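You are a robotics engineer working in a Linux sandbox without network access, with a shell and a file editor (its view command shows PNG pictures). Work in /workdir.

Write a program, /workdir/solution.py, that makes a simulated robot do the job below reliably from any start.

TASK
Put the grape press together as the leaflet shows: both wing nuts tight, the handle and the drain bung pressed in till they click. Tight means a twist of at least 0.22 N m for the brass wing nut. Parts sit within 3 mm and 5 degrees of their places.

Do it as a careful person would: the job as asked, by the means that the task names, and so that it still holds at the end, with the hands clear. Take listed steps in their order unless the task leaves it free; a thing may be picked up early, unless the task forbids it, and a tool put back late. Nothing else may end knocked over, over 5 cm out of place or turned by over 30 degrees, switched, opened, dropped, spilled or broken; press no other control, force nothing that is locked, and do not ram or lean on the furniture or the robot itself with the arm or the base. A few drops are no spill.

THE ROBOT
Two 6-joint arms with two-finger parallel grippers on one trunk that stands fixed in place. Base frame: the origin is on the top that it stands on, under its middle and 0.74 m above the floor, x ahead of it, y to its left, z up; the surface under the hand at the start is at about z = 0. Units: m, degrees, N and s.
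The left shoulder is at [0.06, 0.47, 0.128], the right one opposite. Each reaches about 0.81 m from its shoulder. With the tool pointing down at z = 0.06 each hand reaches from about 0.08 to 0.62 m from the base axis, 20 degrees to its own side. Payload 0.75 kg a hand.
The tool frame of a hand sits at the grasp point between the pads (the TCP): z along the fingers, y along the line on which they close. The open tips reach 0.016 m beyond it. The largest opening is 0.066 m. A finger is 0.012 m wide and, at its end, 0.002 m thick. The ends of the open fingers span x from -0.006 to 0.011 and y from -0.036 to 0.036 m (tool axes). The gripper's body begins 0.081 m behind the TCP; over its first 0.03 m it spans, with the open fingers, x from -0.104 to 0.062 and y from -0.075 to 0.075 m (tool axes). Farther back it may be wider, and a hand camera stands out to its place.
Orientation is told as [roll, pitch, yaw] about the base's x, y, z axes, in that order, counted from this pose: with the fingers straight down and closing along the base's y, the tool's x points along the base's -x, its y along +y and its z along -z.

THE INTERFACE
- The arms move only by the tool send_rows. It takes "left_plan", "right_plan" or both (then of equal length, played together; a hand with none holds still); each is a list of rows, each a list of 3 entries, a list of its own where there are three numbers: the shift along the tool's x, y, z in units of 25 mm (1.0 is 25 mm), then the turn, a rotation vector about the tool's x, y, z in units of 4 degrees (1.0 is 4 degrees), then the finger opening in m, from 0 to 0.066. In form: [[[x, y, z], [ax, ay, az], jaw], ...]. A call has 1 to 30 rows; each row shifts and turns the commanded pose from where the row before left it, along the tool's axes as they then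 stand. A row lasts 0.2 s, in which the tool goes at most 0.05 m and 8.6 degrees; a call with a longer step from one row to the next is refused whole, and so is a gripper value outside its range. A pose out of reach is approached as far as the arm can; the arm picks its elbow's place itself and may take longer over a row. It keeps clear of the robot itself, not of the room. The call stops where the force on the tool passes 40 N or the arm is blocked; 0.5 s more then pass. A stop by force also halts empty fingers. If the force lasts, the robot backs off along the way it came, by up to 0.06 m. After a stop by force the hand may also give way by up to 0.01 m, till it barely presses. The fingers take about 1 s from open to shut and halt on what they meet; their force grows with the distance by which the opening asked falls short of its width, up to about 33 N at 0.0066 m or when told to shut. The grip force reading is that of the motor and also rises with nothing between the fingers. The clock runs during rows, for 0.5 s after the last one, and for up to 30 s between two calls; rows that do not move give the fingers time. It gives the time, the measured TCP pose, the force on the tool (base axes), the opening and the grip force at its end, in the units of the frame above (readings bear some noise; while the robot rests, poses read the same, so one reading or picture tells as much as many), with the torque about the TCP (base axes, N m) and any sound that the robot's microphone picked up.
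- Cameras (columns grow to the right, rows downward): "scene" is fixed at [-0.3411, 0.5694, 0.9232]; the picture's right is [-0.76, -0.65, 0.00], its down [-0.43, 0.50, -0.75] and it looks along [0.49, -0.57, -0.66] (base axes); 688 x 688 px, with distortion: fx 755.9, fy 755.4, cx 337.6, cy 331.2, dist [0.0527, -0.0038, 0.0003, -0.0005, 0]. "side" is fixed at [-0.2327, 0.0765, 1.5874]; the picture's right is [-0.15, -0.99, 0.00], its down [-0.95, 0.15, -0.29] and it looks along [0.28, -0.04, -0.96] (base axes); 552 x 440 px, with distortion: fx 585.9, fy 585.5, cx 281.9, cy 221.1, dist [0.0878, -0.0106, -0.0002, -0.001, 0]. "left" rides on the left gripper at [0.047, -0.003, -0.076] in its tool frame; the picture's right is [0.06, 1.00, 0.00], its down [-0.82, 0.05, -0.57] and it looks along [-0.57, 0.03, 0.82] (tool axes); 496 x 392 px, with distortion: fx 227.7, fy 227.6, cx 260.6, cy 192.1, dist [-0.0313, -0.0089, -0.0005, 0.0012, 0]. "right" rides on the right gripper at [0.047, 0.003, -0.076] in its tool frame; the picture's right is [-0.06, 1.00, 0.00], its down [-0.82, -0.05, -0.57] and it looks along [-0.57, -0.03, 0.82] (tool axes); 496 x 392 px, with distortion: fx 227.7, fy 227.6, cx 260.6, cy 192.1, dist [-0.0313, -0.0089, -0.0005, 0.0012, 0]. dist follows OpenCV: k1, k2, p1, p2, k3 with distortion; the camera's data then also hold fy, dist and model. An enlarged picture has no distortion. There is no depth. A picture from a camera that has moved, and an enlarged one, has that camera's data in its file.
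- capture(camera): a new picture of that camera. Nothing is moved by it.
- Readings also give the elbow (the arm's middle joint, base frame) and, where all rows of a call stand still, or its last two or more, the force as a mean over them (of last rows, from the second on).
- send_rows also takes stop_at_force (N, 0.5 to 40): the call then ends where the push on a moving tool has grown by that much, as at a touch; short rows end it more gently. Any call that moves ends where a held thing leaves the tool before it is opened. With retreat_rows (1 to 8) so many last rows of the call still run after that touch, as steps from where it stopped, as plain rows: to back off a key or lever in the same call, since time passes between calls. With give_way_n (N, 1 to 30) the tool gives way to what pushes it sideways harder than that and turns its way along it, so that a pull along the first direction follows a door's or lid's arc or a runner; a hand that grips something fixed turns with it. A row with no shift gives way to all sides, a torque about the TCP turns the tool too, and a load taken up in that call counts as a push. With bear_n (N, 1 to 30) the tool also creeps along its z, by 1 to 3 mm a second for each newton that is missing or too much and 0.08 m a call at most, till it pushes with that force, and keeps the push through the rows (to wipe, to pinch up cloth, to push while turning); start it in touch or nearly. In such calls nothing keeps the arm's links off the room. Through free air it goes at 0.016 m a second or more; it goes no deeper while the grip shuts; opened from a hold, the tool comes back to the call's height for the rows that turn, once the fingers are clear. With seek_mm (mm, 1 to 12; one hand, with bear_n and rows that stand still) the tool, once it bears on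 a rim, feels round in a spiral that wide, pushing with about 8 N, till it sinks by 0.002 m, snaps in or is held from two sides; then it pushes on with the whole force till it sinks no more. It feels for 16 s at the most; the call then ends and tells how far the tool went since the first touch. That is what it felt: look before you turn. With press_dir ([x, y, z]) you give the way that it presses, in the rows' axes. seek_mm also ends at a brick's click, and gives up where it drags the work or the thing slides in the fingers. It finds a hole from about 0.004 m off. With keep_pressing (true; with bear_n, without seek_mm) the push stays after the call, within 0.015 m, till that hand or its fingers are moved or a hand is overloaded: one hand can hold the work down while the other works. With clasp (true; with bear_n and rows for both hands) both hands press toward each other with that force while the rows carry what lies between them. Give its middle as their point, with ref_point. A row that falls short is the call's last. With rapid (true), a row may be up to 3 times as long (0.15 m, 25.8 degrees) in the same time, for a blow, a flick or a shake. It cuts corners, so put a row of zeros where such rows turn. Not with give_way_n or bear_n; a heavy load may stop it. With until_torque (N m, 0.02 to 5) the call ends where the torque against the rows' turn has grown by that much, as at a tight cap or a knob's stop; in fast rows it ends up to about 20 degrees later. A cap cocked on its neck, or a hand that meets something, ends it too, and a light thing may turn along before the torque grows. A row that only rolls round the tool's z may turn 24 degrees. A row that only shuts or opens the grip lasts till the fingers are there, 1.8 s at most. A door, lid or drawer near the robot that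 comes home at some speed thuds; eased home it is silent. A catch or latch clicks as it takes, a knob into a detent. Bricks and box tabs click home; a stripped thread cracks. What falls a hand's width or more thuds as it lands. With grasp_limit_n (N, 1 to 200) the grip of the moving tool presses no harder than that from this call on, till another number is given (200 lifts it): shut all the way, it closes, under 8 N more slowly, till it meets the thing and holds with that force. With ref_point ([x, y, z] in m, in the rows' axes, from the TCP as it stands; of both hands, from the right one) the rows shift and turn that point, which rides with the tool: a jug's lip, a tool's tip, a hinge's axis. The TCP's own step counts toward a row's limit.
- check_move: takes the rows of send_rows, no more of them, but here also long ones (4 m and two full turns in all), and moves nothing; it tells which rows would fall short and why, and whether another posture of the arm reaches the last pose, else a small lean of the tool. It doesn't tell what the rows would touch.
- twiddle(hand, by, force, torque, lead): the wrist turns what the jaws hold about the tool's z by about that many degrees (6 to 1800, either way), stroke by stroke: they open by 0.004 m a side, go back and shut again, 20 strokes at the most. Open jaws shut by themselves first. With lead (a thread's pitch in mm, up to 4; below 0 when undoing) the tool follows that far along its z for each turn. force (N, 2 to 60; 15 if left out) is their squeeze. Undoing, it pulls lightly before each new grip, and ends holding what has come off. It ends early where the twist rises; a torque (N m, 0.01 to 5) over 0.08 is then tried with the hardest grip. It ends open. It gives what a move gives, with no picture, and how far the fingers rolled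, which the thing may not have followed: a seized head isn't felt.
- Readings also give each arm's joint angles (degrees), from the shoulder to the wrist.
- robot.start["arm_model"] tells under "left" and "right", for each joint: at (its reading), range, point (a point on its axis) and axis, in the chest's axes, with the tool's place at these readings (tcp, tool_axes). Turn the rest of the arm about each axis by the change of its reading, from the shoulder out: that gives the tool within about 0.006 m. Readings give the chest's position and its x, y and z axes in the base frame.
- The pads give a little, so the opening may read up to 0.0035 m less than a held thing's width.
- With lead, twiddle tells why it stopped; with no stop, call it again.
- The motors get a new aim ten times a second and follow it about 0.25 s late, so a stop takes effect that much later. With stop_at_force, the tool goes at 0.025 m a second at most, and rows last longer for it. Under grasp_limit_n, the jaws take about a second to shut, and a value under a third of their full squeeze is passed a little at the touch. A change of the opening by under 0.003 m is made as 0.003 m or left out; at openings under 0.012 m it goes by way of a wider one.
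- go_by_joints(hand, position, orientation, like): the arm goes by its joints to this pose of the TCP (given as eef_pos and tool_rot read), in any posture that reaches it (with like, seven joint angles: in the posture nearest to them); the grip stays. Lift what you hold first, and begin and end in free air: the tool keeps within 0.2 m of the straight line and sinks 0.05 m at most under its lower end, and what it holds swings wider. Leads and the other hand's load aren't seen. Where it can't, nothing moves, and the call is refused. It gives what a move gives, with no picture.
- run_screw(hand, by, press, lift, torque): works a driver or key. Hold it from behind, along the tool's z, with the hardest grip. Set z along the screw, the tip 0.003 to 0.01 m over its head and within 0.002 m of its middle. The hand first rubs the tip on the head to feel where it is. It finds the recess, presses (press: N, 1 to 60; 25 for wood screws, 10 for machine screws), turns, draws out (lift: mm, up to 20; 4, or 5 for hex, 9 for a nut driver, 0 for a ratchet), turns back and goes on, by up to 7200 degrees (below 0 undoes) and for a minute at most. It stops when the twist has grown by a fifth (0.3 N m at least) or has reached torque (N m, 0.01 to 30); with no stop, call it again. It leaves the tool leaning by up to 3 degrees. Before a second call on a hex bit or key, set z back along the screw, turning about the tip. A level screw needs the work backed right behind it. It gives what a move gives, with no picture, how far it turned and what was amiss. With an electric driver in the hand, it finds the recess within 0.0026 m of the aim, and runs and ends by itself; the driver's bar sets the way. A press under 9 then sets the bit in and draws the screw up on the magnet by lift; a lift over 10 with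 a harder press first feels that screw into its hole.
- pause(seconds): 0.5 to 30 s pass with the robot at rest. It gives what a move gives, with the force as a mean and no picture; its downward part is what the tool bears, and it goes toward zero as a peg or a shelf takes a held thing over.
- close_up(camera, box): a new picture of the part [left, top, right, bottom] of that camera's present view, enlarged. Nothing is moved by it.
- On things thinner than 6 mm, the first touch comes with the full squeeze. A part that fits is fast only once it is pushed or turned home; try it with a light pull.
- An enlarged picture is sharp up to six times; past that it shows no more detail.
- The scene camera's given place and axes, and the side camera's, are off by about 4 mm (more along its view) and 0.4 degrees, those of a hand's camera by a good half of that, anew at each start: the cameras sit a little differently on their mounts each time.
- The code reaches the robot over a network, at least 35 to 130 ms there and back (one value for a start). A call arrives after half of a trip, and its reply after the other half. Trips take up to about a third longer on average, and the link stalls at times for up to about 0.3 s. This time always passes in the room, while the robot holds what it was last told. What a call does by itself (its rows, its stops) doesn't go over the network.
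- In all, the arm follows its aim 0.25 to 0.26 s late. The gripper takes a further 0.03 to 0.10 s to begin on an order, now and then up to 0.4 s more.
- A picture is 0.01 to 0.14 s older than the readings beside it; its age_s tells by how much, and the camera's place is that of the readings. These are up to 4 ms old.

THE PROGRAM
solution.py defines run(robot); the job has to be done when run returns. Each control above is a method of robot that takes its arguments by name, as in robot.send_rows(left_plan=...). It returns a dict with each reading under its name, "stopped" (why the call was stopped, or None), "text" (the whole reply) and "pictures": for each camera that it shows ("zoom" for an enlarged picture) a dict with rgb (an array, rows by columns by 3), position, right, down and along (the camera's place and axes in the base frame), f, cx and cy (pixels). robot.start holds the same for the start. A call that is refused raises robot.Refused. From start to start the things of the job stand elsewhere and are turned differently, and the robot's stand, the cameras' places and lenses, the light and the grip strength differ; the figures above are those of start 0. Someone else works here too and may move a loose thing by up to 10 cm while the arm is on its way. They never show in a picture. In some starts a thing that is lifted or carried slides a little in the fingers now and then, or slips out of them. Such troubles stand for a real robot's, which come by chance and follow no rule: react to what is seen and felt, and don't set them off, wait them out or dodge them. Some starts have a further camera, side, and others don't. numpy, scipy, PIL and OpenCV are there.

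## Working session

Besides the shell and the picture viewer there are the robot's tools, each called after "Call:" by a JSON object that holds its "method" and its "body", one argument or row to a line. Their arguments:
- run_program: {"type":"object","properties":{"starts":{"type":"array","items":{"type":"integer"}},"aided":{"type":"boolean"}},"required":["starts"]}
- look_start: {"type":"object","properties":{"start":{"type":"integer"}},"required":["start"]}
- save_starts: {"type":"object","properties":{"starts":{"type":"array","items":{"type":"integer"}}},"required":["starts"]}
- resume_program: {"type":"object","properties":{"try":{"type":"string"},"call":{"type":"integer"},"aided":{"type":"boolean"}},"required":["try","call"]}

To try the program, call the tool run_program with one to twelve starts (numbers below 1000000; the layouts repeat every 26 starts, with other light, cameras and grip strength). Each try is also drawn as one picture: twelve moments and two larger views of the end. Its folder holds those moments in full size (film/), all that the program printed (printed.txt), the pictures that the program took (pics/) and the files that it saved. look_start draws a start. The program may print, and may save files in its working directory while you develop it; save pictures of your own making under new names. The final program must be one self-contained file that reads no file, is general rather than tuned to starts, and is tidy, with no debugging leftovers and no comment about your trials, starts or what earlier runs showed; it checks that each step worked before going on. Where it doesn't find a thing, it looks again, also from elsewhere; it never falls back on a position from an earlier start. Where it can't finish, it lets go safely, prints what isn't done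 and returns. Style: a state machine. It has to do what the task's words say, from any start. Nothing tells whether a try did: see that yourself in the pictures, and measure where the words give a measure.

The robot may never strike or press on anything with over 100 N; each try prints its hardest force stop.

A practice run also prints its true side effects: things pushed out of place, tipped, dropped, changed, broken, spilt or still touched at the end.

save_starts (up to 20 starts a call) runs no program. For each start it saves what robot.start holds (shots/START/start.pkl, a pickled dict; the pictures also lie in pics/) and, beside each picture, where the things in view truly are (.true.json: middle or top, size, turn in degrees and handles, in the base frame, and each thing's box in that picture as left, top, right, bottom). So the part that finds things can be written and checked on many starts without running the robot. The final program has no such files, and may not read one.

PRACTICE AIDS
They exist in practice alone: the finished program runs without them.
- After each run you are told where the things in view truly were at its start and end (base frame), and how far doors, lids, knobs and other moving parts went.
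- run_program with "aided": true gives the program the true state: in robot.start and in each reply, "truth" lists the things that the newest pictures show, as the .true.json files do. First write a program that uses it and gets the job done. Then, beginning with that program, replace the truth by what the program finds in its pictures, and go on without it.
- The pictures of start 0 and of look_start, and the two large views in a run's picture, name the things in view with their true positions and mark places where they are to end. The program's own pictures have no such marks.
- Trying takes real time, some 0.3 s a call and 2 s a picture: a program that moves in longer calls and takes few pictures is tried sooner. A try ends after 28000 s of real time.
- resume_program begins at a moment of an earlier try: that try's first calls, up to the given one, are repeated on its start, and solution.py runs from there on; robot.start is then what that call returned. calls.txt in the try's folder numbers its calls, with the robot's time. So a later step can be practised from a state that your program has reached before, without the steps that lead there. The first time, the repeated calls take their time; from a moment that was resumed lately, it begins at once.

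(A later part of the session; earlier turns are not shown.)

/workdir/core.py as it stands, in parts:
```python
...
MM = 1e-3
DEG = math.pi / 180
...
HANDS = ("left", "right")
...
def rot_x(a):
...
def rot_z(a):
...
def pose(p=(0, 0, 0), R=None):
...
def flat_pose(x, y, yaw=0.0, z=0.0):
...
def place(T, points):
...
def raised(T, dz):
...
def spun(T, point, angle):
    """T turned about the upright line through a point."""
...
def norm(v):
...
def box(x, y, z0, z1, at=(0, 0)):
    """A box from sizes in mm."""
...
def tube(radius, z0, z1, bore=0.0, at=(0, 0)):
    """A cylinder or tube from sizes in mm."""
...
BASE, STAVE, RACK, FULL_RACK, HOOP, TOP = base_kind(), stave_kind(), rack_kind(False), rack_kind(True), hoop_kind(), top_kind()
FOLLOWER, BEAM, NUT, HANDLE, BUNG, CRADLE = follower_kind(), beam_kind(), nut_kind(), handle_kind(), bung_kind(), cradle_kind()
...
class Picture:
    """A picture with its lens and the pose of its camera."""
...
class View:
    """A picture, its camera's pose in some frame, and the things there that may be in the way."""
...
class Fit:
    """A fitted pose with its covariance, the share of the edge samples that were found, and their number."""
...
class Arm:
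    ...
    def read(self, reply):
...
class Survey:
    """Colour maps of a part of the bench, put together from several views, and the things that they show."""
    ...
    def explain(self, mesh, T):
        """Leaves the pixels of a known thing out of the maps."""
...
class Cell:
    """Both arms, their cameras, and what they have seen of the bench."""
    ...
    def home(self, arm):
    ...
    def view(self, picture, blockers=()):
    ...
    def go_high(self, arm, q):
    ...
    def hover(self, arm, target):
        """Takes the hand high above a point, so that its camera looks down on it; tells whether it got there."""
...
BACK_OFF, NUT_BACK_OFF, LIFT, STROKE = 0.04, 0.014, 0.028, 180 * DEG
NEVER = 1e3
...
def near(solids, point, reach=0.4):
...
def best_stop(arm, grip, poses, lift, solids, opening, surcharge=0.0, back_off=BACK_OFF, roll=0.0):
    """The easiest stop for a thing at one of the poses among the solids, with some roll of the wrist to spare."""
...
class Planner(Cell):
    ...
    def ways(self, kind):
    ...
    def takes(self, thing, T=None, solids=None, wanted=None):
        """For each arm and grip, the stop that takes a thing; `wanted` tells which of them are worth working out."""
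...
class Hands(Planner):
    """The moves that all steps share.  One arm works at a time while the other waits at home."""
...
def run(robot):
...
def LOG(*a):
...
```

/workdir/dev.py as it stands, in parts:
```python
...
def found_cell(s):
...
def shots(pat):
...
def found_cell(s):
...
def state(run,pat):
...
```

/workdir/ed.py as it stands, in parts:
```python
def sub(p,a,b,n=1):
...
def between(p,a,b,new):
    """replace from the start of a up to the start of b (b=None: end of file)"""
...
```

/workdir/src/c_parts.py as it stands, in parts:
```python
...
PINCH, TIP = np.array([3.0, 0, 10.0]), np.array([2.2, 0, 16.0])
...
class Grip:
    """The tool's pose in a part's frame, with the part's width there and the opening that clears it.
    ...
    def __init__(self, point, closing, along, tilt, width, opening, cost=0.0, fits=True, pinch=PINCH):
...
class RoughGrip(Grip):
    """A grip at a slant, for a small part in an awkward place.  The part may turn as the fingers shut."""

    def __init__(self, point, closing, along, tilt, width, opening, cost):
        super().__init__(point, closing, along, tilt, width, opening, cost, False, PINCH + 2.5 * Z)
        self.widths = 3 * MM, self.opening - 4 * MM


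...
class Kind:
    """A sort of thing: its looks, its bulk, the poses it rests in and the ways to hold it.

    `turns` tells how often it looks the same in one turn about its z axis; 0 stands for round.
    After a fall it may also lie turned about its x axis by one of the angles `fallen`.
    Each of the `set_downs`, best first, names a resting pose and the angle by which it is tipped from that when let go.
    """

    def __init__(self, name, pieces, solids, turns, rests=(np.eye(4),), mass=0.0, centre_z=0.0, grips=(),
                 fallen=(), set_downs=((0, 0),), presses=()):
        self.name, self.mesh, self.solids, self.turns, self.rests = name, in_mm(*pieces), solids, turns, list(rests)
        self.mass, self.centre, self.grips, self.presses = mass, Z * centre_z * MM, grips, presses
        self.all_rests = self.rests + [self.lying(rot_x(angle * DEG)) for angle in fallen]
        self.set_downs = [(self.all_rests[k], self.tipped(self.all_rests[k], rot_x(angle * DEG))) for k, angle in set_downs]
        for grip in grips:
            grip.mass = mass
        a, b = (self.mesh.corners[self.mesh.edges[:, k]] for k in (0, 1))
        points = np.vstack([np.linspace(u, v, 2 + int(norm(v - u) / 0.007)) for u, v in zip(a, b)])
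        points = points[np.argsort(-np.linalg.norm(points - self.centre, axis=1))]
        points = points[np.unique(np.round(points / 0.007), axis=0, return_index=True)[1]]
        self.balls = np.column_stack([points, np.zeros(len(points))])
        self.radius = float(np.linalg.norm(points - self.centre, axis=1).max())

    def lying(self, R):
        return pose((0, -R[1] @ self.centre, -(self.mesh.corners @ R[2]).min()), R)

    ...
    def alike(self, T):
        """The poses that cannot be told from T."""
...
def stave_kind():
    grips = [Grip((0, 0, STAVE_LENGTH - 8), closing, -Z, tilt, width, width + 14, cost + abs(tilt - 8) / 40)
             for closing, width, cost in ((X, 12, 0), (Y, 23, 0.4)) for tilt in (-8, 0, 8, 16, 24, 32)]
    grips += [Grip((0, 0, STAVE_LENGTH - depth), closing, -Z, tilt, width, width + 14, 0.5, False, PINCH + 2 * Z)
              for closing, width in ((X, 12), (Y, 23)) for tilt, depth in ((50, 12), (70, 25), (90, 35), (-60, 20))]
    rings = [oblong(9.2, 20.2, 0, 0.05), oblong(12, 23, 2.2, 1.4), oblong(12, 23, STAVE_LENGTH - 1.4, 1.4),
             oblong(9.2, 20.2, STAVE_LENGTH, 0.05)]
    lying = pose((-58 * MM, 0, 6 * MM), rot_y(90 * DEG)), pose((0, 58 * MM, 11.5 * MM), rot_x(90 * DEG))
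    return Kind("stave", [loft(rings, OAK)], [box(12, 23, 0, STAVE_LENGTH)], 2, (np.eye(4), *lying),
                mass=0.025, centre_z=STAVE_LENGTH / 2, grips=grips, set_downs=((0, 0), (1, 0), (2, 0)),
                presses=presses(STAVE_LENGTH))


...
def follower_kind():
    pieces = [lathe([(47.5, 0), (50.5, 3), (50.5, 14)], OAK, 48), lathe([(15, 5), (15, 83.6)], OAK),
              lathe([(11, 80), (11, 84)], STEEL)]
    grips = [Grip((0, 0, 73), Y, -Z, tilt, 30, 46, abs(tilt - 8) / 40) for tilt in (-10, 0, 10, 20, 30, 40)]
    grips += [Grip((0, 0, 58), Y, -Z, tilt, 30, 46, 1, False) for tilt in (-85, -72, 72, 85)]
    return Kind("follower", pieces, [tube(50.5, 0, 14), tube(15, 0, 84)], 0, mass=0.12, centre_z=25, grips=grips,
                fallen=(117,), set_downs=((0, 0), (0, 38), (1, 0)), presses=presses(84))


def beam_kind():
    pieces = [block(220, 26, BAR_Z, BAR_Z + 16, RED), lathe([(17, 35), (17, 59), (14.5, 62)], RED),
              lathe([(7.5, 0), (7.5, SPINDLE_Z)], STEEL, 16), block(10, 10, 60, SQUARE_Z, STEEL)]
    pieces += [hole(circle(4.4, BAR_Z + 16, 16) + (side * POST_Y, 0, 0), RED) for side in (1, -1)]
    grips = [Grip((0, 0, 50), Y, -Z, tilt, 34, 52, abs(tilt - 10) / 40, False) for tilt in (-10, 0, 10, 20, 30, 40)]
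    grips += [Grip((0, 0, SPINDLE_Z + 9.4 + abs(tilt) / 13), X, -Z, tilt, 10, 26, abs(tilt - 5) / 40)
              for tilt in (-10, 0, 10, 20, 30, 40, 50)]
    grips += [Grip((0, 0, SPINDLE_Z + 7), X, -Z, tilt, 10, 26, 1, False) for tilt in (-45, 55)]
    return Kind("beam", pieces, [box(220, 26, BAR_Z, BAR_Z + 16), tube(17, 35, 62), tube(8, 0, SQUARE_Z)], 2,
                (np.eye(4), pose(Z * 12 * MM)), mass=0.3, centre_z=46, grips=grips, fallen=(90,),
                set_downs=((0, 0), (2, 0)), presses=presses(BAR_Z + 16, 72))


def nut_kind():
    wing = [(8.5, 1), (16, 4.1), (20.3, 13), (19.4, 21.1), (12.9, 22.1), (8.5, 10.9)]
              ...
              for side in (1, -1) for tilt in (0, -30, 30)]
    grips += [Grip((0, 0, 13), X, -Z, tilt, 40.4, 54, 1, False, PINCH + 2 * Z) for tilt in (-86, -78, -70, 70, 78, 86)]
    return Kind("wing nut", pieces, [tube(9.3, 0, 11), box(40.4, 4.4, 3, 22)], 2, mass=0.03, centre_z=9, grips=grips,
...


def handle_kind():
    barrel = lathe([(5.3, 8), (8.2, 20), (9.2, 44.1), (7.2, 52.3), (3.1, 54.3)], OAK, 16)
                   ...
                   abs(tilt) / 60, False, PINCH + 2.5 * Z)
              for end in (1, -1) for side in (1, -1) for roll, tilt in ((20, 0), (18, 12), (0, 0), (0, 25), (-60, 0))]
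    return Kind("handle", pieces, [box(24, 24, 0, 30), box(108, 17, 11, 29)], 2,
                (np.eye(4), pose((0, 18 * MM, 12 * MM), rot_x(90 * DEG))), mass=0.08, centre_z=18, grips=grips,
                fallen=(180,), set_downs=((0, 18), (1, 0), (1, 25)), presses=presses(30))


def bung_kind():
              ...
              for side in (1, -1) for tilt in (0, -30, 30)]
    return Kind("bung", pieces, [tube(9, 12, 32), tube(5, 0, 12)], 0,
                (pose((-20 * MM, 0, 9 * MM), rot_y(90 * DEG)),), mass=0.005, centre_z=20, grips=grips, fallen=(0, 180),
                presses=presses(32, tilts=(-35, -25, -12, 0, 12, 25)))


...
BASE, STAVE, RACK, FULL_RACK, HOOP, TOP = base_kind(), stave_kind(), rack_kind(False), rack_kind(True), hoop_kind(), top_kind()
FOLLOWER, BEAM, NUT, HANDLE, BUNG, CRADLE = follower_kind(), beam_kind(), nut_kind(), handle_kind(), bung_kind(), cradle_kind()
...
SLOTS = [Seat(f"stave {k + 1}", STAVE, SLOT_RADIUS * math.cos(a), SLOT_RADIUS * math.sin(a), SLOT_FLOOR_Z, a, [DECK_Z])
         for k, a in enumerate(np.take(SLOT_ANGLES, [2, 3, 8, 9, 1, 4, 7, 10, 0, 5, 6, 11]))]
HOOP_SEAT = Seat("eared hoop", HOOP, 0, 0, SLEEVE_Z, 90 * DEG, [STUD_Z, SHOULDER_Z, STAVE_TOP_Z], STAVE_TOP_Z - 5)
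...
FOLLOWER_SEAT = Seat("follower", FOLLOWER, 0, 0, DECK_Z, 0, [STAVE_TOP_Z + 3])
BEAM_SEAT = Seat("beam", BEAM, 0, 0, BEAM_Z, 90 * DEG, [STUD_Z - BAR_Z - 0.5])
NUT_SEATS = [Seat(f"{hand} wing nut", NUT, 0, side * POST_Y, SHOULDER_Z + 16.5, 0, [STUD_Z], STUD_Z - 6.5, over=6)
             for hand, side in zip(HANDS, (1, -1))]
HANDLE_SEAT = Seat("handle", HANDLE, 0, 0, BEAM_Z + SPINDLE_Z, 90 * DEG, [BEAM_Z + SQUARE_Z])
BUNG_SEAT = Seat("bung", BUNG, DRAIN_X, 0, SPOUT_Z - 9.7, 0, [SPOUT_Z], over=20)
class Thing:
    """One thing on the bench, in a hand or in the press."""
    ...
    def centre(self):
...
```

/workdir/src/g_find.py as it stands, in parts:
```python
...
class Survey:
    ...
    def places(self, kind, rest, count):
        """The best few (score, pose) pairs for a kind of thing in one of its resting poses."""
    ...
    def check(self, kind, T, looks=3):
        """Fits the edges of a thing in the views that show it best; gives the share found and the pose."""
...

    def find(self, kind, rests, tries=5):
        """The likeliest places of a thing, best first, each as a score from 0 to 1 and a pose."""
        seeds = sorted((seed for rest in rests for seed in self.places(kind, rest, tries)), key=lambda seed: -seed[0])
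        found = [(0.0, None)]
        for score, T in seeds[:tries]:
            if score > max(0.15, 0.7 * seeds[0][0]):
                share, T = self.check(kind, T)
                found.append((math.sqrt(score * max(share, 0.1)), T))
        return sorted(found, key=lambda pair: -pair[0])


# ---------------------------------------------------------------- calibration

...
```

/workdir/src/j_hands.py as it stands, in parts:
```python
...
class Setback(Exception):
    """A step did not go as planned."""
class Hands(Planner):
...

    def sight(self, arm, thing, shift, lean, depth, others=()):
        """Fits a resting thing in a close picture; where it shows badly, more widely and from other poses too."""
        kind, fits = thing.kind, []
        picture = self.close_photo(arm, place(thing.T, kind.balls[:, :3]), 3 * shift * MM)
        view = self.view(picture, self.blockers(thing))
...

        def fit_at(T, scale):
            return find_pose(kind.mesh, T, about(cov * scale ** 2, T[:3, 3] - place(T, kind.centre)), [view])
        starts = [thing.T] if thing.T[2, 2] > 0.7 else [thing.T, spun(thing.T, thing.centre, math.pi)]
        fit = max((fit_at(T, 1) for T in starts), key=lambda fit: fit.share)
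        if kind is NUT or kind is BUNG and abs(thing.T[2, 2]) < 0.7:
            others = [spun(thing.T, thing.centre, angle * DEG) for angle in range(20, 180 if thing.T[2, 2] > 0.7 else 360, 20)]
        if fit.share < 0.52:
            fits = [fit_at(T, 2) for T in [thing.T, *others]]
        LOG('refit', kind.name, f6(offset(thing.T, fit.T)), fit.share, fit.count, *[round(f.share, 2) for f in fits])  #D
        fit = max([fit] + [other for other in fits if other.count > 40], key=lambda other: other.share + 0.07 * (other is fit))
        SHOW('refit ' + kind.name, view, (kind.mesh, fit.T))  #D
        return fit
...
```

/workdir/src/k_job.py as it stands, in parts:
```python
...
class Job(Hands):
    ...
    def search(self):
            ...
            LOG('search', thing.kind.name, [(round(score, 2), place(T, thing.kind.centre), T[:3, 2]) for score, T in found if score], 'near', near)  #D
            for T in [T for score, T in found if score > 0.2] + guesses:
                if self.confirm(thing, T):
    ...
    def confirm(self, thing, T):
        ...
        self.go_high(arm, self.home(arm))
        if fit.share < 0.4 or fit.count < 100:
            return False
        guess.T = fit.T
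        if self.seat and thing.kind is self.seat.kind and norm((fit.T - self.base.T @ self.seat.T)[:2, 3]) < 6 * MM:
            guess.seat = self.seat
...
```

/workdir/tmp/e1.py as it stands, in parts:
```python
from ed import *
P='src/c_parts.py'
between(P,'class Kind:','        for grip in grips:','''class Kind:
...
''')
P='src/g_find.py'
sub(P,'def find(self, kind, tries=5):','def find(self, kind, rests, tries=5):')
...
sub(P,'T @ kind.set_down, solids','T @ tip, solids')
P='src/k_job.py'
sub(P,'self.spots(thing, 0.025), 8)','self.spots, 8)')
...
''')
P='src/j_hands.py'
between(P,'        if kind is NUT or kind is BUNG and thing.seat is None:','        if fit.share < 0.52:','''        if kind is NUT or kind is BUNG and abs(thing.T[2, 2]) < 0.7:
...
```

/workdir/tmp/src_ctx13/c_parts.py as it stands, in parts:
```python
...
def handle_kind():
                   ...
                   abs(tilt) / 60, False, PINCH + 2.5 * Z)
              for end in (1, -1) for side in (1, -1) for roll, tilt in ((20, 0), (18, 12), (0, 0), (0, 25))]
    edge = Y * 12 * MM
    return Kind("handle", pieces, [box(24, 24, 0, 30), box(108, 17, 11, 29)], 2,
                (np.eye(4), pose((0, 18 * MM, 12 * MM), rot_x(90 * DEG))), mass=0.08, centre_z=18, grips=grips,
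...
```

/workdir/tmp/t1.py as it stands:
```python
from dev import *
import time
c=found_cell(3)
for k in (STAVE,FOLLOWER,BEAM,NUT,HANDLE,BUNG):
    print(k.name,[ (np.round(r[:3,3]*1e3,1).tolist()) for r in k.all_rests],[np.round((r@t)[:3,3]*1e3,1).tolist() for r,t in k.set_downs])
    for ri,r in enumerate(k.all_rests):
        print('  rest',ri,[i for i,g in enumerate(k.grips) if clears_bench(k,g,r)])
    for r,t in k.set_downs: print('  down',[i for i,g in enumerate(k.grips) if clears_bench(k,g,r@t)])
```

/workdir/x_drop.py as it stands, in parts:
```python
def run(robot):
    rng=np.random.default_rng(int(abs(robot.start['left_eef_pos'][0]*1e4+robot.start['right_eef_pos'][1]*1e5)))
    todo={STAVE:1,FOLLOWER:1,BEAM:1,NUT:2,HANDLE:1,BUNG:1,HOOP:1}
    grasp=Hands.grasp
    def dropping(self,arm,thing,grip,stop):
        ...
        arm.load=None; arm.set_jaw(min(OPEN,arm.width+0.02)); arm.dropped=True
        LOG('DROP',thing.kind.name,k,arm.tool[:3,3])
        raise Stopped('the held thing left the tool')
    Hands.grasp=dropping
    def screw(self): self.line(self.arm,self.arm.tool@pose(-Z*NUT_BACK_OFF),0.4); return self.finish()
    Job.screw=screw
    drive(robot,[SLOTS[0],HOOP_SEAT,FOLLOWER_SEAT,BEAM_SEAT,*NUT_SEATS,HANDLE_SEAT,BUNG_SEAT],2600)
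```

```bash
cd /workdir && cat > tmp/e2.py <<'E'
from ed import *
P='src/c_parts.py'
sub(P,'After a fall it may also lie turned about its x axis by one of the angles `fallen`.','After a fall it may also lie in one of the ways `fallen`: turned about its x axis, and rolled about its z axis.')
sub(P,'[self.lying(rot_x(angle * DEG)) for angle in fallen]','[self.lying(rot_x(pitch * DEG) @ rot_z(roll * DEG)) for pitch, roll in fallen]')
sub(P,'return pose((0, -R[1] @ self.centre, -(self.mesh.corners @ R[2]).min()), R)','return pose((*-R[:2] @ self.centre, -(self.mesh.corners @ R[2]).min()), R)')
sub(P,'''    def __init__(self, point, closing, along, tilt, width, opening, cost):
        super().__init__(point, closing, along, tilt, width, opening, cost, False, PINCH + 2.5 * Z)''','''    def __init__(self, point, closing, along, tilt, width, opening, cost, pinch=PINCH + 2.5 * Z):
        super().__init__(point, closing, along, tilt, width, opening, cost, False, pinch)''')
sub(P,'fallen=(117,)','fallen=[(117, 0)]')
sub(P,'''for tilt in (-45, 55)]
''','''for tilt in (-45, 55)]
    grips += [Grip((0, 0, 23), X, -Z, tilt, 15, 31, 3, False) for tilt in (-102, 102)]
''')
sub(P,'fallen=(90,)','fallen=[(90, 0)]')
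between(P,'    grips += [Grip((0, 0, 13), X, -Z, tilt, 40.4, 54, 1, False, PINCH + 2 * Z)','def handle_kind','''    grips += [Grip((0, 0, 13), X, -Z, tilt, 40.4, 54, 1, False, PINCH + 2 * Z) for tilt in (-150, -78, -70, 70, 78, 86, 150)]
    grips += [RoughGrip((0, 0, 15), rot_z(slant * DEG) @ X, -Z, tilt, 40, 54, 2, PINCH)
              for slant in (17, -17) for tilt in (-66, -54, 54, 66)]
    return Kind("wing nut", pieces, [tube(9.3, 0, 11), box(40.4, 4.4, 3, 22)], 2, mass=0.03, centre_z=9, grips=grips,
                fallen=[(123, 0), (90, 19), (90, -19), (102, 14), (102, -14), (180, 0)], set_downs=((0, 0), (0, 30), (1, 0)))


''')
sub(P,''', (0, 25), (-60, 0))]
''',''', (0, 25))]
    grips += [Grip((0, 0, 4), X, -Z, tilt, 24, 36, 0.5, False, PINCH + 2.5 * Z) for tilt in (-145, -132, 132, 145)]
''')
sub(P,'fallen=(180,), set_downs=((0, 18), (1, 0), (1, 25))','fallen=[(180, 0)], set_downs=((0, 18), (1, 0))')
sub(P,'fallen=(0, 180)','fallen=[(0, 0), (180, 0)]')
P='src/g_find.py'
between(P,'    def find(self, kind, rests','# -----','''    def find(self, kind, rests, tries=5):
        """The likeliest places of a thing, best first, each as a score from 0 to 1 and a pose."""
        seeds = sorted((seed for rest in rests for seed in self.places(kind, rest, tries)), key=lambda seed: -seed[0])
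        found = [(0.0, None)]
        for score, T in seeds[:tries + 2 * len(rests) - 2]:
            if score > max(0.15, 0.7 * seeds[0][0]):
                share, T = self.check(kind, T)
                found.append((math.sqrt(score * max(share, 0.1)), T))
        return sorted(found, key=lambda pair: -pair[0])


''')
P='src/j_hands.py'
between(P,'    def sight(self','        picture = self.close_photo','''    def sight(self, arm, thing, shift, lean, depth, others=(), enough=0.52):
        """Fits a resting thing in a close picture; where it shows badly, more widely and from other poses too."""
        kind, fits = thing.kind, []
''')
between(P,'        starts = [thing.T] if thing.T[2, 2] > 0.7',"        LOG('refit'",'''        starts = [thing.T] if thing.T[2, 2] > 0.7 else [thing.T, spun(thing.T, thing.centre, math.pi)]
        fit = max((fit_at(T, 1) for T in starts), key=lambda fit: fit.share)
        if fit.share < enough:
            fits = [fit_at(T, 2) for T in [thing.T, *others]]
        best = max([fit] + fits, key=lambda other: other.share)
        if best.share < 0.52 and (kind is NUT or kind is BUNG and abs(best.T[2, 2]) < 0.7):
            angles = np.arange(20, 180 if abs(best.T[2, 2]) > 0.7 else 360, 20) * DEG
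            fits += [fit_at(spun(best.T, thing.centre, angle), 2) for angle in angles]
''')
P='src/k_job.py'
between(P,'            for T in [T for score, T in found if score > 0.2]','        if fit.share < 0.4 or fit.count < 100','''            poses = [T for score, T in found if score > 0.2] + guesses
            while poses:
                apart = [norm((place(T, thing.kind.centre) - place(poses[0], thing.kind.centre))[:2]) for T in poses]
                if self.confirm(thing, [T for T, distance in zip(poses, apart) if distance < 0.015]):
                    return "choose"
                poses = [T for T, distance in zip(poses, apart) if distance >= 0.015]
            guesses = []
        self.setbacks += 3
        raise Setback(f"the {thing.kind.name} is not to be found")

    def confirm(self, thing, poses):
        """Looks closely whether a lost thing lies in one of some poses at one place, or askew there, and notes it if so."""
        guess, fit = Thing(thing.kind, poses[0]), Fit(poses[0])
        arm = self.arm = self.arms[int(guess.centre[1] < 0)]
        if self.hover(arm, guess.centre):
            flipped = [spun(T, place(T, thing.kind.centre), math.pi) for T in poses[1:] if abs(T[2, 2]) < 0.7]
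            fit = self.sight(arm, guess, 6, 1.5, 1.2, poses[1:] + flipped, enough=1)
            if fit.share < 0.5:
                askew = self.sight(arm, guess, 6, 7, 8 if thing.kind.radius > 0.04 else 2, poses[1:] + flipped, enough=1)
                fit = askew if askew.share > fit.share + 0.07 else fit
        self.go_high(arm, self.home(arm))
''')
E
./py tmp/e2.py && python3 build.py x_drop.py && ./py tmp/t1.py | grep -A9 -E '^(wing|handle|beam)' | cut -c1-150 | grep -v 'rest 0'; grep -n "def sight" -A26 src/j_hands.py | tail -27
```

```text
beam [[0.0, 0.0, 0.0], [0.0, 0.0, 12.0], [0.0, 46.0, 17.0]] [[0.0, 0.0, 0.0], [0.0, 46.0, 17.0]]
  rest 1 [0, 1, 2, 3, 4, 5, 6, 7, 8, 9, 10, 11, 12, 13, 14]
  rest 2 [11, 12, 13, 14, 15, 16]
  down [0, 1, 2, 3, 4, 5, 6, 7, 8, 9, 10, 11, 12, 13, 14]
  down [11, 12, 13, 14, 15, 16]
wing nut [[0.0, 0.0, 0.0], [0.0, 7.5, 13.9], [0.0, 9.0, 9.3], [0.0, 9.0, 9.3], [0.0, 8.8, 11.4], [0.0, 8.8, 11.4], [0.0, 0.0, 22.1]] [[0.0, 0.0, 0.0],
  rest 1 [36, 37, 38, 40, 41, 42]
  rest 2 [16, 47, 48, 49, 50]
  rest 3 [13, 43, 44, 45, 46]
  rest 4 [47, 48, 49, 50]
  rest 5 [43, 44, 45, 46]
  rest 6 [36, 42]
  down [0, 1, 2, 3, 4, 5, 6, 7, 8, 9, 10, 11, 12, 13, 14, 15, 16, 17, 18, 19, 20, 21, 22, 23, 24, 25, 26, 27, 28, 29, 30, 31, 32, 33, 34, 35, 45, 46, 
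  down [0, 1, 2, 3, 4, 5, 6, 7, 8, 9, 10, 11, 12, 13, 14, 15, 16, 17, 18, 19, 20, 21, 22, 23, 24, 25, 26, 27, 28, 29, 30, 31, 32, 33, 34, 35, 37, 38, 
--
handle [[0.0, 0.0, 0.0], [0.0, 18.0, 12.0], [0.0, 0.0, 30.0]] [[0.0, -0.6, 3.7], [0.0, 18.0, 12.0]]
  rest 1 [5, 6, 7, 8, 9, 10, 11, 12, 13, 14, 15, 16, 17, 18, 19, 20, 22, 23, 24]
  rest 2 [21, 22, 23, 24]
  down [0, 1, 2, 3, 4, 5, 6, 9, 10, 13, 14, 17, 18]
  down [5, 6, 7, 8, 9, 10, 11, 12, 13, 14, 15, 16, 17, 18, 19, 20, 22, 23, 24]
bung [[-20.0, 0.0, 9.0], [0.0, 0.0, -0.0], [0.0, 0.0, 32.0]] [[-20.0, 0.0, 9.0]]
  rest 1 [0, 1, 2, 3, 4, 5, 10, 15, 18, 21, 24]
  rest 2 [6, 7, 13]
88:    def sight(self, arm, thing, shift, lean, depth, others=(), enough=0.52):
89-        """Fits a resting thing in a close picture; where it shows badly, more widely and from other poses too."""
90-        kind, fits = thing.kind, []
91-        picture = self.close_photo(arm, place(thing.T, kind.balls[:, :3]), 3 * shift * MM)
92-        view = self.view(picture, self.blockers(thing))
93-        cov = spread((shift, shift, depth), (lean, lean, max(1.5, 0.04 * shift / kind.radius)))
94-
95-        def fit_at(T, scale):
96-            return find_pose(kind.mesh, T, about(cov * scale ** 2, T[:3, 3] - place(T, kind.centre)), [view])
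97-        starts = [thing.T] if thing.T[2, 2] > 0.7 else [thing.T, spun(thing.T, thing.centre, math.pi)]
98-        fit = max((fit_at(T, 1) for T in starts), key=lambda fit: fit.share)
99-        if fit.share < enough:
100-            fits = [fit_at(T, 2) for T in [thing.T, *others]]
101-        best = max([fit] + fits, key=lambda other: other.share)
102-        if best.share < 0.52 and (kind is NUT or kind is BUNG and abs(best.T[2, 2]) < 0.7):
103-            angles = np.arange(20, 180 if abs(best.T[2, 2]) > 0.7 else 360, 20) * DEG
104-            fits += [fit_at(spun(best.T, thing.centre, angle), 2) for angle in angles]
105-        LOG('refit', kind.name, f6(offset(thing.T, fit.T)), fit.share, fit.count, *[round(f.share, 2) for f in fits])  #D
106-        fit = max([fit] + [other for other in fits if other.count > 40], key=lambda other: other.share + 0.07 * (other is fit))
107-        SHOW('refit ' + kind.name, view, (kind.mesh, fit.T))  #D
108-        return fit
109-
110-    def refit(self, arm, thing, shift=4.0, lean=0.8, depth=1.2, others=()):
111-        """Measures anew where a resting thing is."""
112-        fit = self.sight(arm, thing, shift, lean, depth, others)
113-        if fit.share < 0.3 or fit.count < 40:
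114-            thing.missed += 1
```

```bash
cd /workdir && cat > tmp/t4.py <<'E'
from dev import *
import core,glob,time
def test(run,n,n2):
    c=state(run,'%04d_search'%n); thing,near=c.lost[0]
    pics=[]
    for r in c.kept:
        p=Picture(r,r['camera'],r['white'])
        if r['hand']: p.arm=c.arms[HANDS.index(r['hand'])]; p.reading=r['reading']; p.width=r['width']
        pics.append(p)
    t0=time.process_time()
    s=Survey([c.view(p) for p in pics],(near[:2]-0.2,near[:2]+0.2))
    for o in c.things: s.explain(o.kind.mesh,o.T)
    kind={'wing nut':NUT,'handle':HANDLE,'beam':BEAM,'bung':BUNG,'stave':STAVE}[thing.kind.name]
    found=s.find(kind,kind.all_rests); t1=time.process_time()
    poses=[T for sc,T in found if sc>0.2]; poses=[T for T in poses if norm((place(T,kind.centre)-place(poses[0],kind.centre))[:2])<0.015]
    p,Ts=shots(run.replace('.','_start')+'/v/%04d*'%n2)[0]
    c.close_photo=lambda *a:p; c.view=lambda pic,bl=():View(p,p.camera,bl); c.hover=lambda *a:True; c.go_high=lambda *a:True
    thing.kind=kind; ok=c.confirm(thing,poses); T=c.things[-1].T
    plan=None
    if ok:
        t=c.things[-1]; tk=c.takes(t); plan=[(a.hand[0],kind.grips.index(g),round(x.cost,1)) for (a,g),x in zip(c.ways(kind),tk) if x.cost<NEVER]
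    print(run,n,len(poses),ok,'pitch %.0f roll %.0f low %.1f'%(np.degrees(np.arccos(T[2,2])),np.degrees(np.arcsin(T[2,0])),place(T,kind.mesh.corners)[:,2].min()*1e3),'cpu %.0f %.0f'%(t1-t0,time.process_time()-t1),plan)
for a in [('050.15',433,435),('050.15',648,650),('050.17',431,433),('050.17',644,646),('050.19',413,415),('050.19',626,628),('050.22',452,454),('050.22',678,680),('050.15',799,801),('050.19',857,859),('050.22',890,892),('050.17',293,295),('050.22',102,104),('050.17',100,102)]:
    try: test(*a)
    except Exception as e: print(a,repr(e))
E
./py tmp/t4.py
```

```text
050.15 433 7 True pitch 90 roll 19 low 0.5 cpu 1 1 [('r', 47, np.float64(1.9)), ('r', 48, np.float64(2.8)), ('r', 50, np.float64(3.4))]
050.15 648 7 True pitch 90 roll -19 low 0.3 cpu 1 1 []
050.17 431 7 True pitch 90 roll -19 low -0.3 cpu 1 1 []
050.17 644 7 True pitch 89 roll 19 low -0.7 cpu 1 1 []
050.19 413 7 True pitch 91 roll -19 low 0.6 cpu 1 1 [('l', 43, np.float64(2.3)), ('l', 44, np.float64(3.1))]
050.19 626 7 True pitch 90 roll -19 low 1.4 cpu 1 1 [('r', 13, np.float64(6.1)), ('r', 43, np.float64(0.5)), ('r', 44, np.float64(1.0)), ('r', 45, np.float64(2.6)), ('r', 46, np.float64(1.3))]
050.22 452 7 True pitch 179 roll 1 low 0.6 cpu 1 1 [('r', 36, np.float64(17.5)), ('r', 42, np.float64(18.0))]
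050.22 678 7 True pitch 91 roll -18 low -0.5 cpu 1 1 []
050.15 799 3 True pitch 180 roll 0 low -4.4 cpu 0 1 [('l', 21, 1.8), ('l', 22, 2.8), ('l', 23, np.float64(2.8)), ('l', 24, 2.0)]
050.19 857 3 True pitch 179 roll 0 low -4.0 cpu 0 1 [('l', 21, 0.3), ('l', 22, 0.5), ('l', 23, 0.5), ('l', 24, 0.3)]
050.22 890 3 True pitch 178 roll 0 low -2.3 cpu 0 1 [('l', 21, np.float64(0.0)), ('l', 22, np.float64(0.5)), ('l', 23, np.float64(0.8)), ('l', 24, np.float64(0.1))]
050.17 293 3 True pitch 89 roll 2 low 2.3 cpu 1 1 [('l', 15, 0.0), ('l', 16, 0.0)]
050.22 102 3 True pitch 74 roll -3 low -3.5 cpu 1 1 [('l', 15, np.float64(3.6)), ('l', 16, np.float64(1.9))]
050.17 100 3 True pitch 94 roll -0 low -1.7 cpu 1 1 [('l', 13, 0.0), ('l', 14, 0.0), ('l', 15, 0.0)]
```

```bash
cd /workdir && cat > tmp/e3.py <<'E'
from ed import *
P='src/c_parts.py'
between(P,'    grips += [Grip((0, 0, 13), X, -Z, tilt, 40.4, 54, 1, False, PINCH + 2 * Z)','def handle_kind','''    grips += [Grip((0, 0, 10.5), X, -Z, tilt, 40.4, 54, 1, False, PINCH + 2 * Z) for tilt in (-150, -120, -78, 76, 86, 120, 150)]
    grips += [RoughGrip((0, 0, 15), rot_z(slant * DEG) @ X, -Z, tilt, 40, 54, 2, PINCH + Z * (1.3 if abs(tilt) < 80 else -1))
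              for slant in (17, -17) for tilt in (-90, -66, -54, 54, 66, 90)]
    return Kind("wing nut", pieces, [tube(9.3, 0, 11), box(40.4, 4.4, 3, 22)], 2, mass=0.03, centre_z=9, grips=grips,
                fallen=[(90, 19), (90, -19), (123, 0), (180, 0)], set_downs=((0, 0), (0, 30), (1, 0), (2, 0), (3, 0)))


''')
P='src/k_job.py'
sub(P,'''        guess.T = fit.T
''','''        low = place(fit.T, thing.kind.mesh.corners)[:, 2].min()
        guess.T = raised(fit.T, -low * (low < 4 * MM))
''')
E
./py tmp/e3.py && python3 build.py x_drop.py && ./py tmp/t4.py | head -8 | sed 's/np.float64//g' && cat > tmp/t5.py <<'E'
from dev import *
c=found_cell(3); a=c.arms[1]
def ok(k,T0):
    out=[]
    for i,g in enumerate(k.grips):
        cost=min(best_stop(a,g,k.alike(flat_pose(0.36,-0.36,y*DEG)@T0),LIFT,[],g.opening).cost for y in range(0,360,90))
        if cost<NEVER: out.append('%d:%.0f'%(i,cost))
    return ' '.join(out)
for k in (STAVE,FOLLOWER,BEAM,NUT,HANDLE,BUNG):
    print(k.name)
    for ri,r in enumerate(k.all_rests[1:],1): print('  rest',ri,ok(k,r))
    for r,t in k.set_downs[:2]: print('  down',ok(k,r@t)[-110:])
E
./py tmp/t5.py
```

```text
050.15 433 5 True pitch 90 roll 19 low 0.0 cpu 1 1 [('r', 49, (1.4)), ('r', 50, (0.7)), ('r', 51, (1.5)), ('r', 53, (1.7)), ('r', 54, (1.5))]
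050.15 648 5 True pitch 90 roll -19 low 0.0 cpu 0 1 [('r', 43, (3.7)), ('r', 48, (4.6))]
050.17 431 5 True pitch 90 roll -19 low 0.0 cpu 1 1 [('l', 43, (1.3)), ('l', 48, (1.3)), ('r', 43, (4.3)), ('r', 48, (1.3))]
050.17 644 5 True pitch 89 roll 19 low 0.0 cpu 0 1 [('r', 49, (1.8)), ('r', 50, (0.8)), ('r', 51, (1.6)), ('r', 53, (1.7)), ('r', 54, (1.8))]
050.19 413 5 True pitch 91 roll -19 low 0.0 cpu 0 1 [('l', 43, (2.3)), ('l', 44, (1.2)), ('l', 45, (2.1)), ('l', 47, (2.5)), ('l', 48, (2.4))]
050.19 626 5 True pitch 90 roll -19 low 0.0 cpu 1 1 [('r', 43, (2.8)), ('r', 44, (0.8)), ('r', 45, (1.6)), ('r', 47, (1.7)), ('r', 48, (2.7))]
050.22 452 5 True pitch 179 roll 1 low 0.0 cpu 0 1 [('r', 36, (17.5)), ('r', 37, (2.4)), ('r', 42, (17.9))]
050.22 678 5 True pitch 91 roll -18 low 0.0 cpu 0 1 []
stave
  rest 1 18:1
  rest 2 12:0 13:0 14:0 15:0
  down 0:0 1:0 2:0 3:0 4:0 5:0 6:0 7:0 8:0 9:0 10:0 11:0 12:0 13:0 14:0 15:0 16:0 17:0 18:0 19:0
  down 18:1
follower
  rest 1 6:0 7:0 8:0 9:0
  down 0:0 1:0 2:0 3:0 4:0 5:0 8:0 9:0
  down 0:0 1:0 2:0 3:0 4:0 5:0 6:0 7:0 8:0 9:0
beam
  rest 1 0:0 1:0 2:0 3:0 4:0 5:0 6:0 7:0 8:0 9:0 10:0 11:0 12:0 13:0 14:0
  rest 2 11:0 12:0 13:0 14:0 15:0 16:0
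  down 0:0 1:0 2:0 3:0 4:0 5:0 6:0 7:0 8:0 9:0 10:0 11:0 12:0 13:0 14:0
  down 11:0 12:0 13:0 14:0 15:0 16:0
wing nut
  rest 1 49:2 50:1 51:2 53:2 54:2
  rest 2 43:2 44:1 45:2 47:2 48:2
  rest 3 36:1 37:0 38:1 40:3 41:0 42:0
  rest 4 36:0 37:0 42:0
  down  16:0 17:0 18:0 19:1 20:0 21:0 22:1 23:0 24:0 25:1 26:0 27:0 28:1 29:0 30:0 31:1 32:0 33:0 34:1 35:0 46:0 52:0
  down  13:0 14:0 15:0 16:0 17:0 19:3 20:2 22:3 23:2 38:0 39:0 40:0 44:0 45:0 46:0 47:0 48:0 50:0 51:0 52:0 53:0 54:0
handle
  rest 1 5:0 6:0 7:0 8:0 9:0 10:0 11:0 12:0 13:0 14:0 15:0 16:0 17:0 18:0 19:0 20:0 22:0 23:0 24:0
  rest 2 21:0 22:0 23:0 24:0
  down 0:0 1:0 2:0 3:0 4:0 5:0 6:0 9:0 10:0 13:0 14:0 17:0 18:0
  down 5:0 6:0 7:0 8:0 9:0 10:0 11:0 12:0 13:0 14:0 15:0 16:0 17:0 18:0 19:0 20:0 22:0 23:0 24:0
bung
  rest 1 0:0 1:0 2:0 3:0 4:0 5:0 10:0 15:0 18:0
  rest 2 6:0 7:0 13:0
  down  16:0 17:0 18:0 19:0 20:0 21:0 22:0 23:0 24:0 25:0 26:0 27:0 28:0 29:0 30:0 31:0 32:0 33:0 34:0 35:0 36:0 37:0
```

```bash
cd /workdir && cat > tmp/e4.py <<'E'
from ed import *
P='src/c_parts.py'
sub(P,'''width + 14, 0.5, False, PINCH + 2 * Z)
              for closing, width in ((X, 12), (Y, 23)) for tilt, depth in ((50, 12), (70, 25), (90, 35), (-60, 20))]''','''width + 14, 0.5, False, PINCH + short * Z)
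              for closing, width, short in ((X, 12, 2), (Y, 23, 4.2)) for tilt, depth in ((50, 12), (70, 25), (90, 35), (-60, 20))]''')
E
./py tmp/e4.py && python3 - <<'E'
import re
s=open('/workdir/x_drop.py').read()
s=s.replace("todo={STAVE:1,FOLLOWER:1,BEAM:1,NUT:2,HANDLE:1,BUNG:1,HOOP:1}","todo={STAVE:1,BEAM:1,NUT:2,HANDLE:1}; fell=[]")
s=s.replace("        LOG('DROP'","        fell.append(thing.kind); LOG('DROP'")
s=s.replace("    Hands.grasp=dropping","""    Hands.grasp=dropping
    loose=Cell.loose
    def only(self,kind):
        found=loose(self,kind)
        return found[-1:] if kind is STAVE and STAVE in fell else found
    Cell.loose=only""")
s=s.replace("[SLOTS[0],HOOP_SEAT,FOLLOWER_SEAT,BEAM_SEAT,*NUT_SEATS,HANDLE_SEAT,BUNG_SEAT],2600","[SLOTS[0],BEAM_SEAT,*NUT_SEATS,HANDLE_SEAT],1900").replace("BEAM:8","BEAM:14")
open('/workdir/x_drop.py','w').write(s)
E
python3 build.py x_drop.py && ./py tmp/t5.py | head -4
```

```text
stave
  rest 1 17:1 18:0 19:1
  rest 2 12:0 13:0 14:0 15:0
  down 0:0 1:0 2:0 3:0 4:0 5:0 6:0 7:0 8:0 9:0 10:0 11:0 12:0 13:0 14:0 15:0 16:0 17:0 18:0 19:0
```

Call:
{"method": "run_program", "body": {
  "starts": [18,20,21,23]
}}

```text
start 18: the program ran to its end; ended at 1390 s after 701 calls; force stops 0; side effects: none; picture: runs/051_start18/film.png
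truly, at the start (base frame, m): oak stave middle [0.162, 0.201, 0.066], turned -122.0 degrees; oak stave middle [0.206, 0.174, 0.066], turned -122.0 degrees; oak stave middle [0.137, 0.162, 0.066], turned -122.0 degrees; oak stave middle [0.182, 0.135, 0.066], turned -122.0 degrees; oak stave middle [0.113, 0.123, 0.066], turned -122.0 degrees; oak stave middle [0.157, 0.096, 0.066], turned -122.0 degrees; oak stave middle [0.169, -0.096, 0.066], turned -83.0 degrees; oak stave middle [0.221, -0.09, 0.066], turned -83.0 degrees; oak stave middle [0.174, -0.142, 0.066], turned -83.0 degrees; oak stave middle [0.226, -0.136, 0.066], turned -83.0 degrees; oak stave middle [0.18, -0.187, 0.066], turned -83.0 degrees; oak stave middle [0.231, -0.181, 0.066], turned -83.0 degrees; black eared hoop middle [0.395, 0.215, 0.008], turned -90.0 degrees; tinned top hoop middle [0.391, -0.122, 0.01], turned -4.0 degrees; press follower middle [0.336, -0.327, 0.042], turned 100.0 degrees; red press beam middle [0.346, 0.139, 0.044], turned -97.0 degrees
truly, at the end (base frame, m): oak stave middle [0.162, 0.201, 0.066], turned -122.0 degrees; oak stave middle [0.206, 0.174, 0.066], turned -122.0 degrees; oak stave middle [0.137, 0.162, 0.066], turned -122.0 degrees; oak stave middle [0.182, 0.135, 0.066], turned -122.0 degrees; oak stave middle [0.113, 0.123, 0.066], turned -122.0 degrees; oak stave middle [0.157, 0.096, 0.066], turned -122.0 degrees; oak stave middle [0.169, -0.096, 0.066], turned -83.0 degrees; oak stave middle [0.221, -0.09, 0.066], turned -83.0 degrees; oak stave middle [0.174, -0.142, 0.066], turned -83.0 degrees; oak stave middle [0.226, -0.136, 0.066], turned -83.0 degrees; oak stave middle [0.18, -0.187, 0.066], turned -83.0 degrees; oak stave middle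 [0.231, -0.181, 0.066], turned -83.0 degrees; black eared hoop middle [0.395, 0.217, 0.008], turned -90.0 degrees; tinned top hoop middle [0.391, -0.122, 0.01], turned -4.0 degrees; press follower middle [0.336, -0.327, 0.042], turned 100.0 degrees; red press beam middle [0.218, 0.276, 0.017], turned -45.0 degrees
Setback in take: the held thing left the tool
Setback in take: no free path for the stave
Setback in take: no free path for the stave
Setback in take: no free path for the stave
Setback in take: no free path for the stave
Setback in take: no free path for the stave
Setback in take: no free path for the stave
Setback in take: no free path for the stave
Setback in take: no free path for the stave
Setback in take: no free path for the stave
Setback in take: no free path for the stave
Setback in take: no free path for the stave
Setback in take: no free path for the stave
SKIP stave 1
SKIP beam
Setback in take: the held thing left the tool
Setback in take: the held thing left the tool
Setback in take: the handle is not where it was
Setback in take: the held thing left the tool
Setback in check: the handle is not where it was
Setback in press: the handle is not where it was
Setback in press: the handle is not where it was
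Setback in choose: no way to take the handle
Setback in choose: no way to take the handle
Setback in choose: no way to take the handle
Setback in choose: no way to take the handle
SKIP handle
END 5 t 1390

start 20: the program ran to its end; ended at 938 s after 514 calls; force stops 0; side effects: none; picture: runs/051_start20/film.png
truly, at the start (base frame, m): oak stave middle [0.115, 0.268, 0.066], turned -70.0 degrees; oak stave middle [0.163, 0.286, 0.066], turned -70.0 degrees; oak stave middle [0.13, 0.225, 0.066], turned -70.0 degrees; oak stave middle [0.179, 0.243, 0.066], turned -70.0 degrees; oak stave middle [0.146, 0.181, 0.066], turned -70.0 degrees; oak stave middle [0.195, 0.199, 0.066], turned -70.0 degrees; oak stave middle [0.262, -0.11, 0.066], turned -112.0 degrees; oak stave middle [0.31, -0.13, 0.066], turned -112.0 degrees; oak stave middle [0.244, -0.153, 0.066], turned -112.0 degrees; oak stave middle [0.292, -0.172, 0.066], turned -112.0 degrees; oak stave middle [0.227, -0.195, 0.066], turned -112.0 degrees; oak stave middle [0.275, -0.215, 0.066], turned -112.0 degrees; black eared hoop middle [0.363, 0.33, 0.008], turned -74.0 degrees; tinned top hoop middle [0.509, -0.213, 0.01], turned 114.0 degrees; press follower middle [0.468, -0.392, 0.042], turned 73.0 degrees; red press beam middle [0.198, 0.587, 0.044], turned -53.0 degrees
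truly, at the end (base frame, m): oak stave middle [0.115, 0.268, 0.066], turned -70.0 degrees; oak stave middle [0.163, 0.286, 0.066], turned -70.0 degrees; oak stave middle [0.13, 0.225, 0.066], turned -70.0 degrees; oak stave middle [0.179, 0.242, 0.066], turned -70.0 degrees; oak stave middle [0.146, 0.181, 0.066], turned -70.0 degrees; oak stave middle [0.31, 0.156, 0.07], turned 75.0 degrees; oak stave middle [0.262, -0.11, 0.066], turned -112.0 degrees; oak stave middle [0.31, -0.13, 0.066], turned -112.0 degrees; oak stave middle [0.244, -0.153, 0.066], turned -112.0 degrees; oak stave middle [0.292, -0.172, 0.066], turned -112.0 degrees; oak stave middle [0.227, -0.195, 0.066], turned -112.0 degrees; oak stave middle [0.275, -0.215, 0.066], turned -112.0 degrees; black eared hoop middle [0.363, 0.33, 0.008], turned -74.0 degrees; tinned top hoop middle [0.509, -0.213, 0.01], turned 114.0 degrees; press follower middle [0.468, -0.392, 0.042], turned 73.0 degrees; red press beam middle [0.296, 0.099, 0.163], turned -90.0 degrees
Setback in take: the held thing left the tool
Setback in take: the stave lies another way
Setback in take: the held thing left the tool
Setback in put_down: no free path
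Setback in take: the beam lies another way
Setback in take: the beam lies another way
Setback in take: stopped in row 3 (left hand): the held thing left the
Setback in take: the held thing left the tool
Setback in take: the held thing left the tool
Setback in search: out of reach
Setback in take: the held thing left the tool
END 5 t 938

start 21: the program ran to its end; ended at 1489 s after 862 calls; force stops 0; side effects: none; picture: runs/051_start21/film.png
truly, at the start (base frame, m): oak stave middle [0.115, 0.257, 0.066], turned -86.0 degrees; oak stave middle [0.167, 0.26, 0.066], turned -86.0 degrees; oak stave middle [0.118, 0.211, 0.066], turned -86.0 degrees; oak stave middle [0.17, 0.214, 0.066], turned -86.0 degrees; oak stave middle [0.121, 0.165, 0.066], turned -86.0 degrees; oak stave middle [0.173, 0.168, 0.066], turned -86.0 degrees; oak stave middle [0.17, -0.061, 0.066], turned -82.0 degrees; oak stave middle [0.221, -0.054, 0.066], turned -82.0 degrees; oak stave middle [0.176, -0.107, 0.066], turned -82.0 degrees; oak stave middle [0.228, -0.099, 0.066], turned -82.0 degrees; oak stave middle [0.183, -0.152, 0.066], turned -82.0 degrees; oak stave middle [0.234, -0.145, 0.066], turned -82.0 degrees; black eared hoop middle [0.391, 0.355, 0.008], turned -92.0 degrees; tinned top hoop middle [0.43, -0.017, 0.01], turned -104.0 degrees; press follower middle [0.327, -0.413, 0.042], turned -79.0 degrees; red press beam middle [0.391, 0.482, 0.044], turned 102.0 degrees
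truly, at the end (base frame, m): oak stave middle [0.115, 0.257, 0.066], turned -86.0 degrees; oak stave middle [0.31, 0.156, 0.07], turned -105.0 degrees; oak stave middle [0.118, 0.211, 0.066], turned -86.0 degrees; oak stave middle [0.17, 0.214, 0.066], turned -86.0 degrees; oak stave middle [0.121, 0.165, 0.066], turned -86.0 degrees; oak stave middle [0.173, 0.168, 0.066], turned -86.0 degrees; oak stave middle [0.17, -0.061, 0.066], turned -82.0 degrees; oak stave middle [0.221, -0.054, 0.066], turned -82.0 degrees; oak stave middle [0.176, -0.107, 0.066], turned -82.0 degrees; oak stave middle [0.228, -0.099, 0.066], turned -82.0 degrees; oak stave middle [0.183, -0.152, 0.066], turned -82.0 degrees; oak stave middle [0.234, -0.145, 0.066], turned -82.0 degrees; black eared hoop middle [0.391, 0.355, 0.008], turned -92.0 degrees; tinned top hoop middle [0.43, -0.017, 0.01], turned -104.0 degrees; press follower middle [0.327, -0.413, 0.042], turned -79.0 degrees; red press beam middle [0.251, 0.38, 0.017], turned 44.0 degrees
Setback in take: the held thing left the tool
Setback in take: the held thing left the tool
Setback in put_down: no free path
Setback in put_down: no free path
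SKIP beam
Setback in take: the held thing left the tool
Setback in take: the wing nut lies another way
Setback in take: the held thing left the tool
Setback in take: the handle is not where it was
Setback in take: the held thing left the tool
Setback in search: the handle is not to be found
Setback in search: the handle is not to be found
Setback in search: the handle is not to be found
SKIP handle
END 5 t 1489

start 23: the program ran to its end; ended at 909 s after 544 calls; force stops 0; side effects: none; picture: runs/051_start23/film.png
truly, at the start (base frame, m): oak stave middle [0.166, 0.351, 0.066], turned -98.0 degrees; oak stave middle [0.217, 0.343, 0.066], turned -98.0 degrees; oak stave middle [0.16, 0.305, 0.066], turned -98.0 degrees; oak stave middle [0.211, 0.298, 0.066], turned -98.0 degrees; oak stave middle [0.153, 0.259, 0.066], turned -98.0 degrees; oak stave middle [0.205, 0.252, 0.066], turned -98.0 degrees; oak stave middle [0.099, -0.082, 0.066], turned -87.0 degrees; oak stave middle [0.151, -0.079, 0.066], turned -87.0 degrees; oak stave middle [0.101, -0.127, 0.066], turned -87.0 degrees; oak stave middle [0.153, -0.125, 0.066], turned -87.0 degrees; oak stave middle [0.104, -0.173, 0.066], turned -87.0 degrees; oak stave middle [0.156, -0.171, 0.066], turned -87.0 degrees; black eared hoop middle [0.421, 0.278, 0.008], turned -83.0 degrees; tinned top hoop middle [0.436, -0.105, 0.01], turned -97.0 degrees; press follower middle [0.468, -0.281, 0.042], turned -35.0 degrees; red press beam middle [0.491, 0.456, 0.044], turned -91.0 degrees
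truly, at the end (base frame, m): 
Setback in take: the held thing left the tool
Setback in take: the held thing left the tool
Setback in take: the held thing left the tool
Setback in take: out of reach
Setback in take: out of reach
Setback in take: out of reach
Setback in take: out of reach
Setback in take: out of reach
Setback in take: out of reach
SKIP left wing nut
Setback in take: the held thing left the tool
Setback in take: the held thing left the tool
END 5 t 909
```

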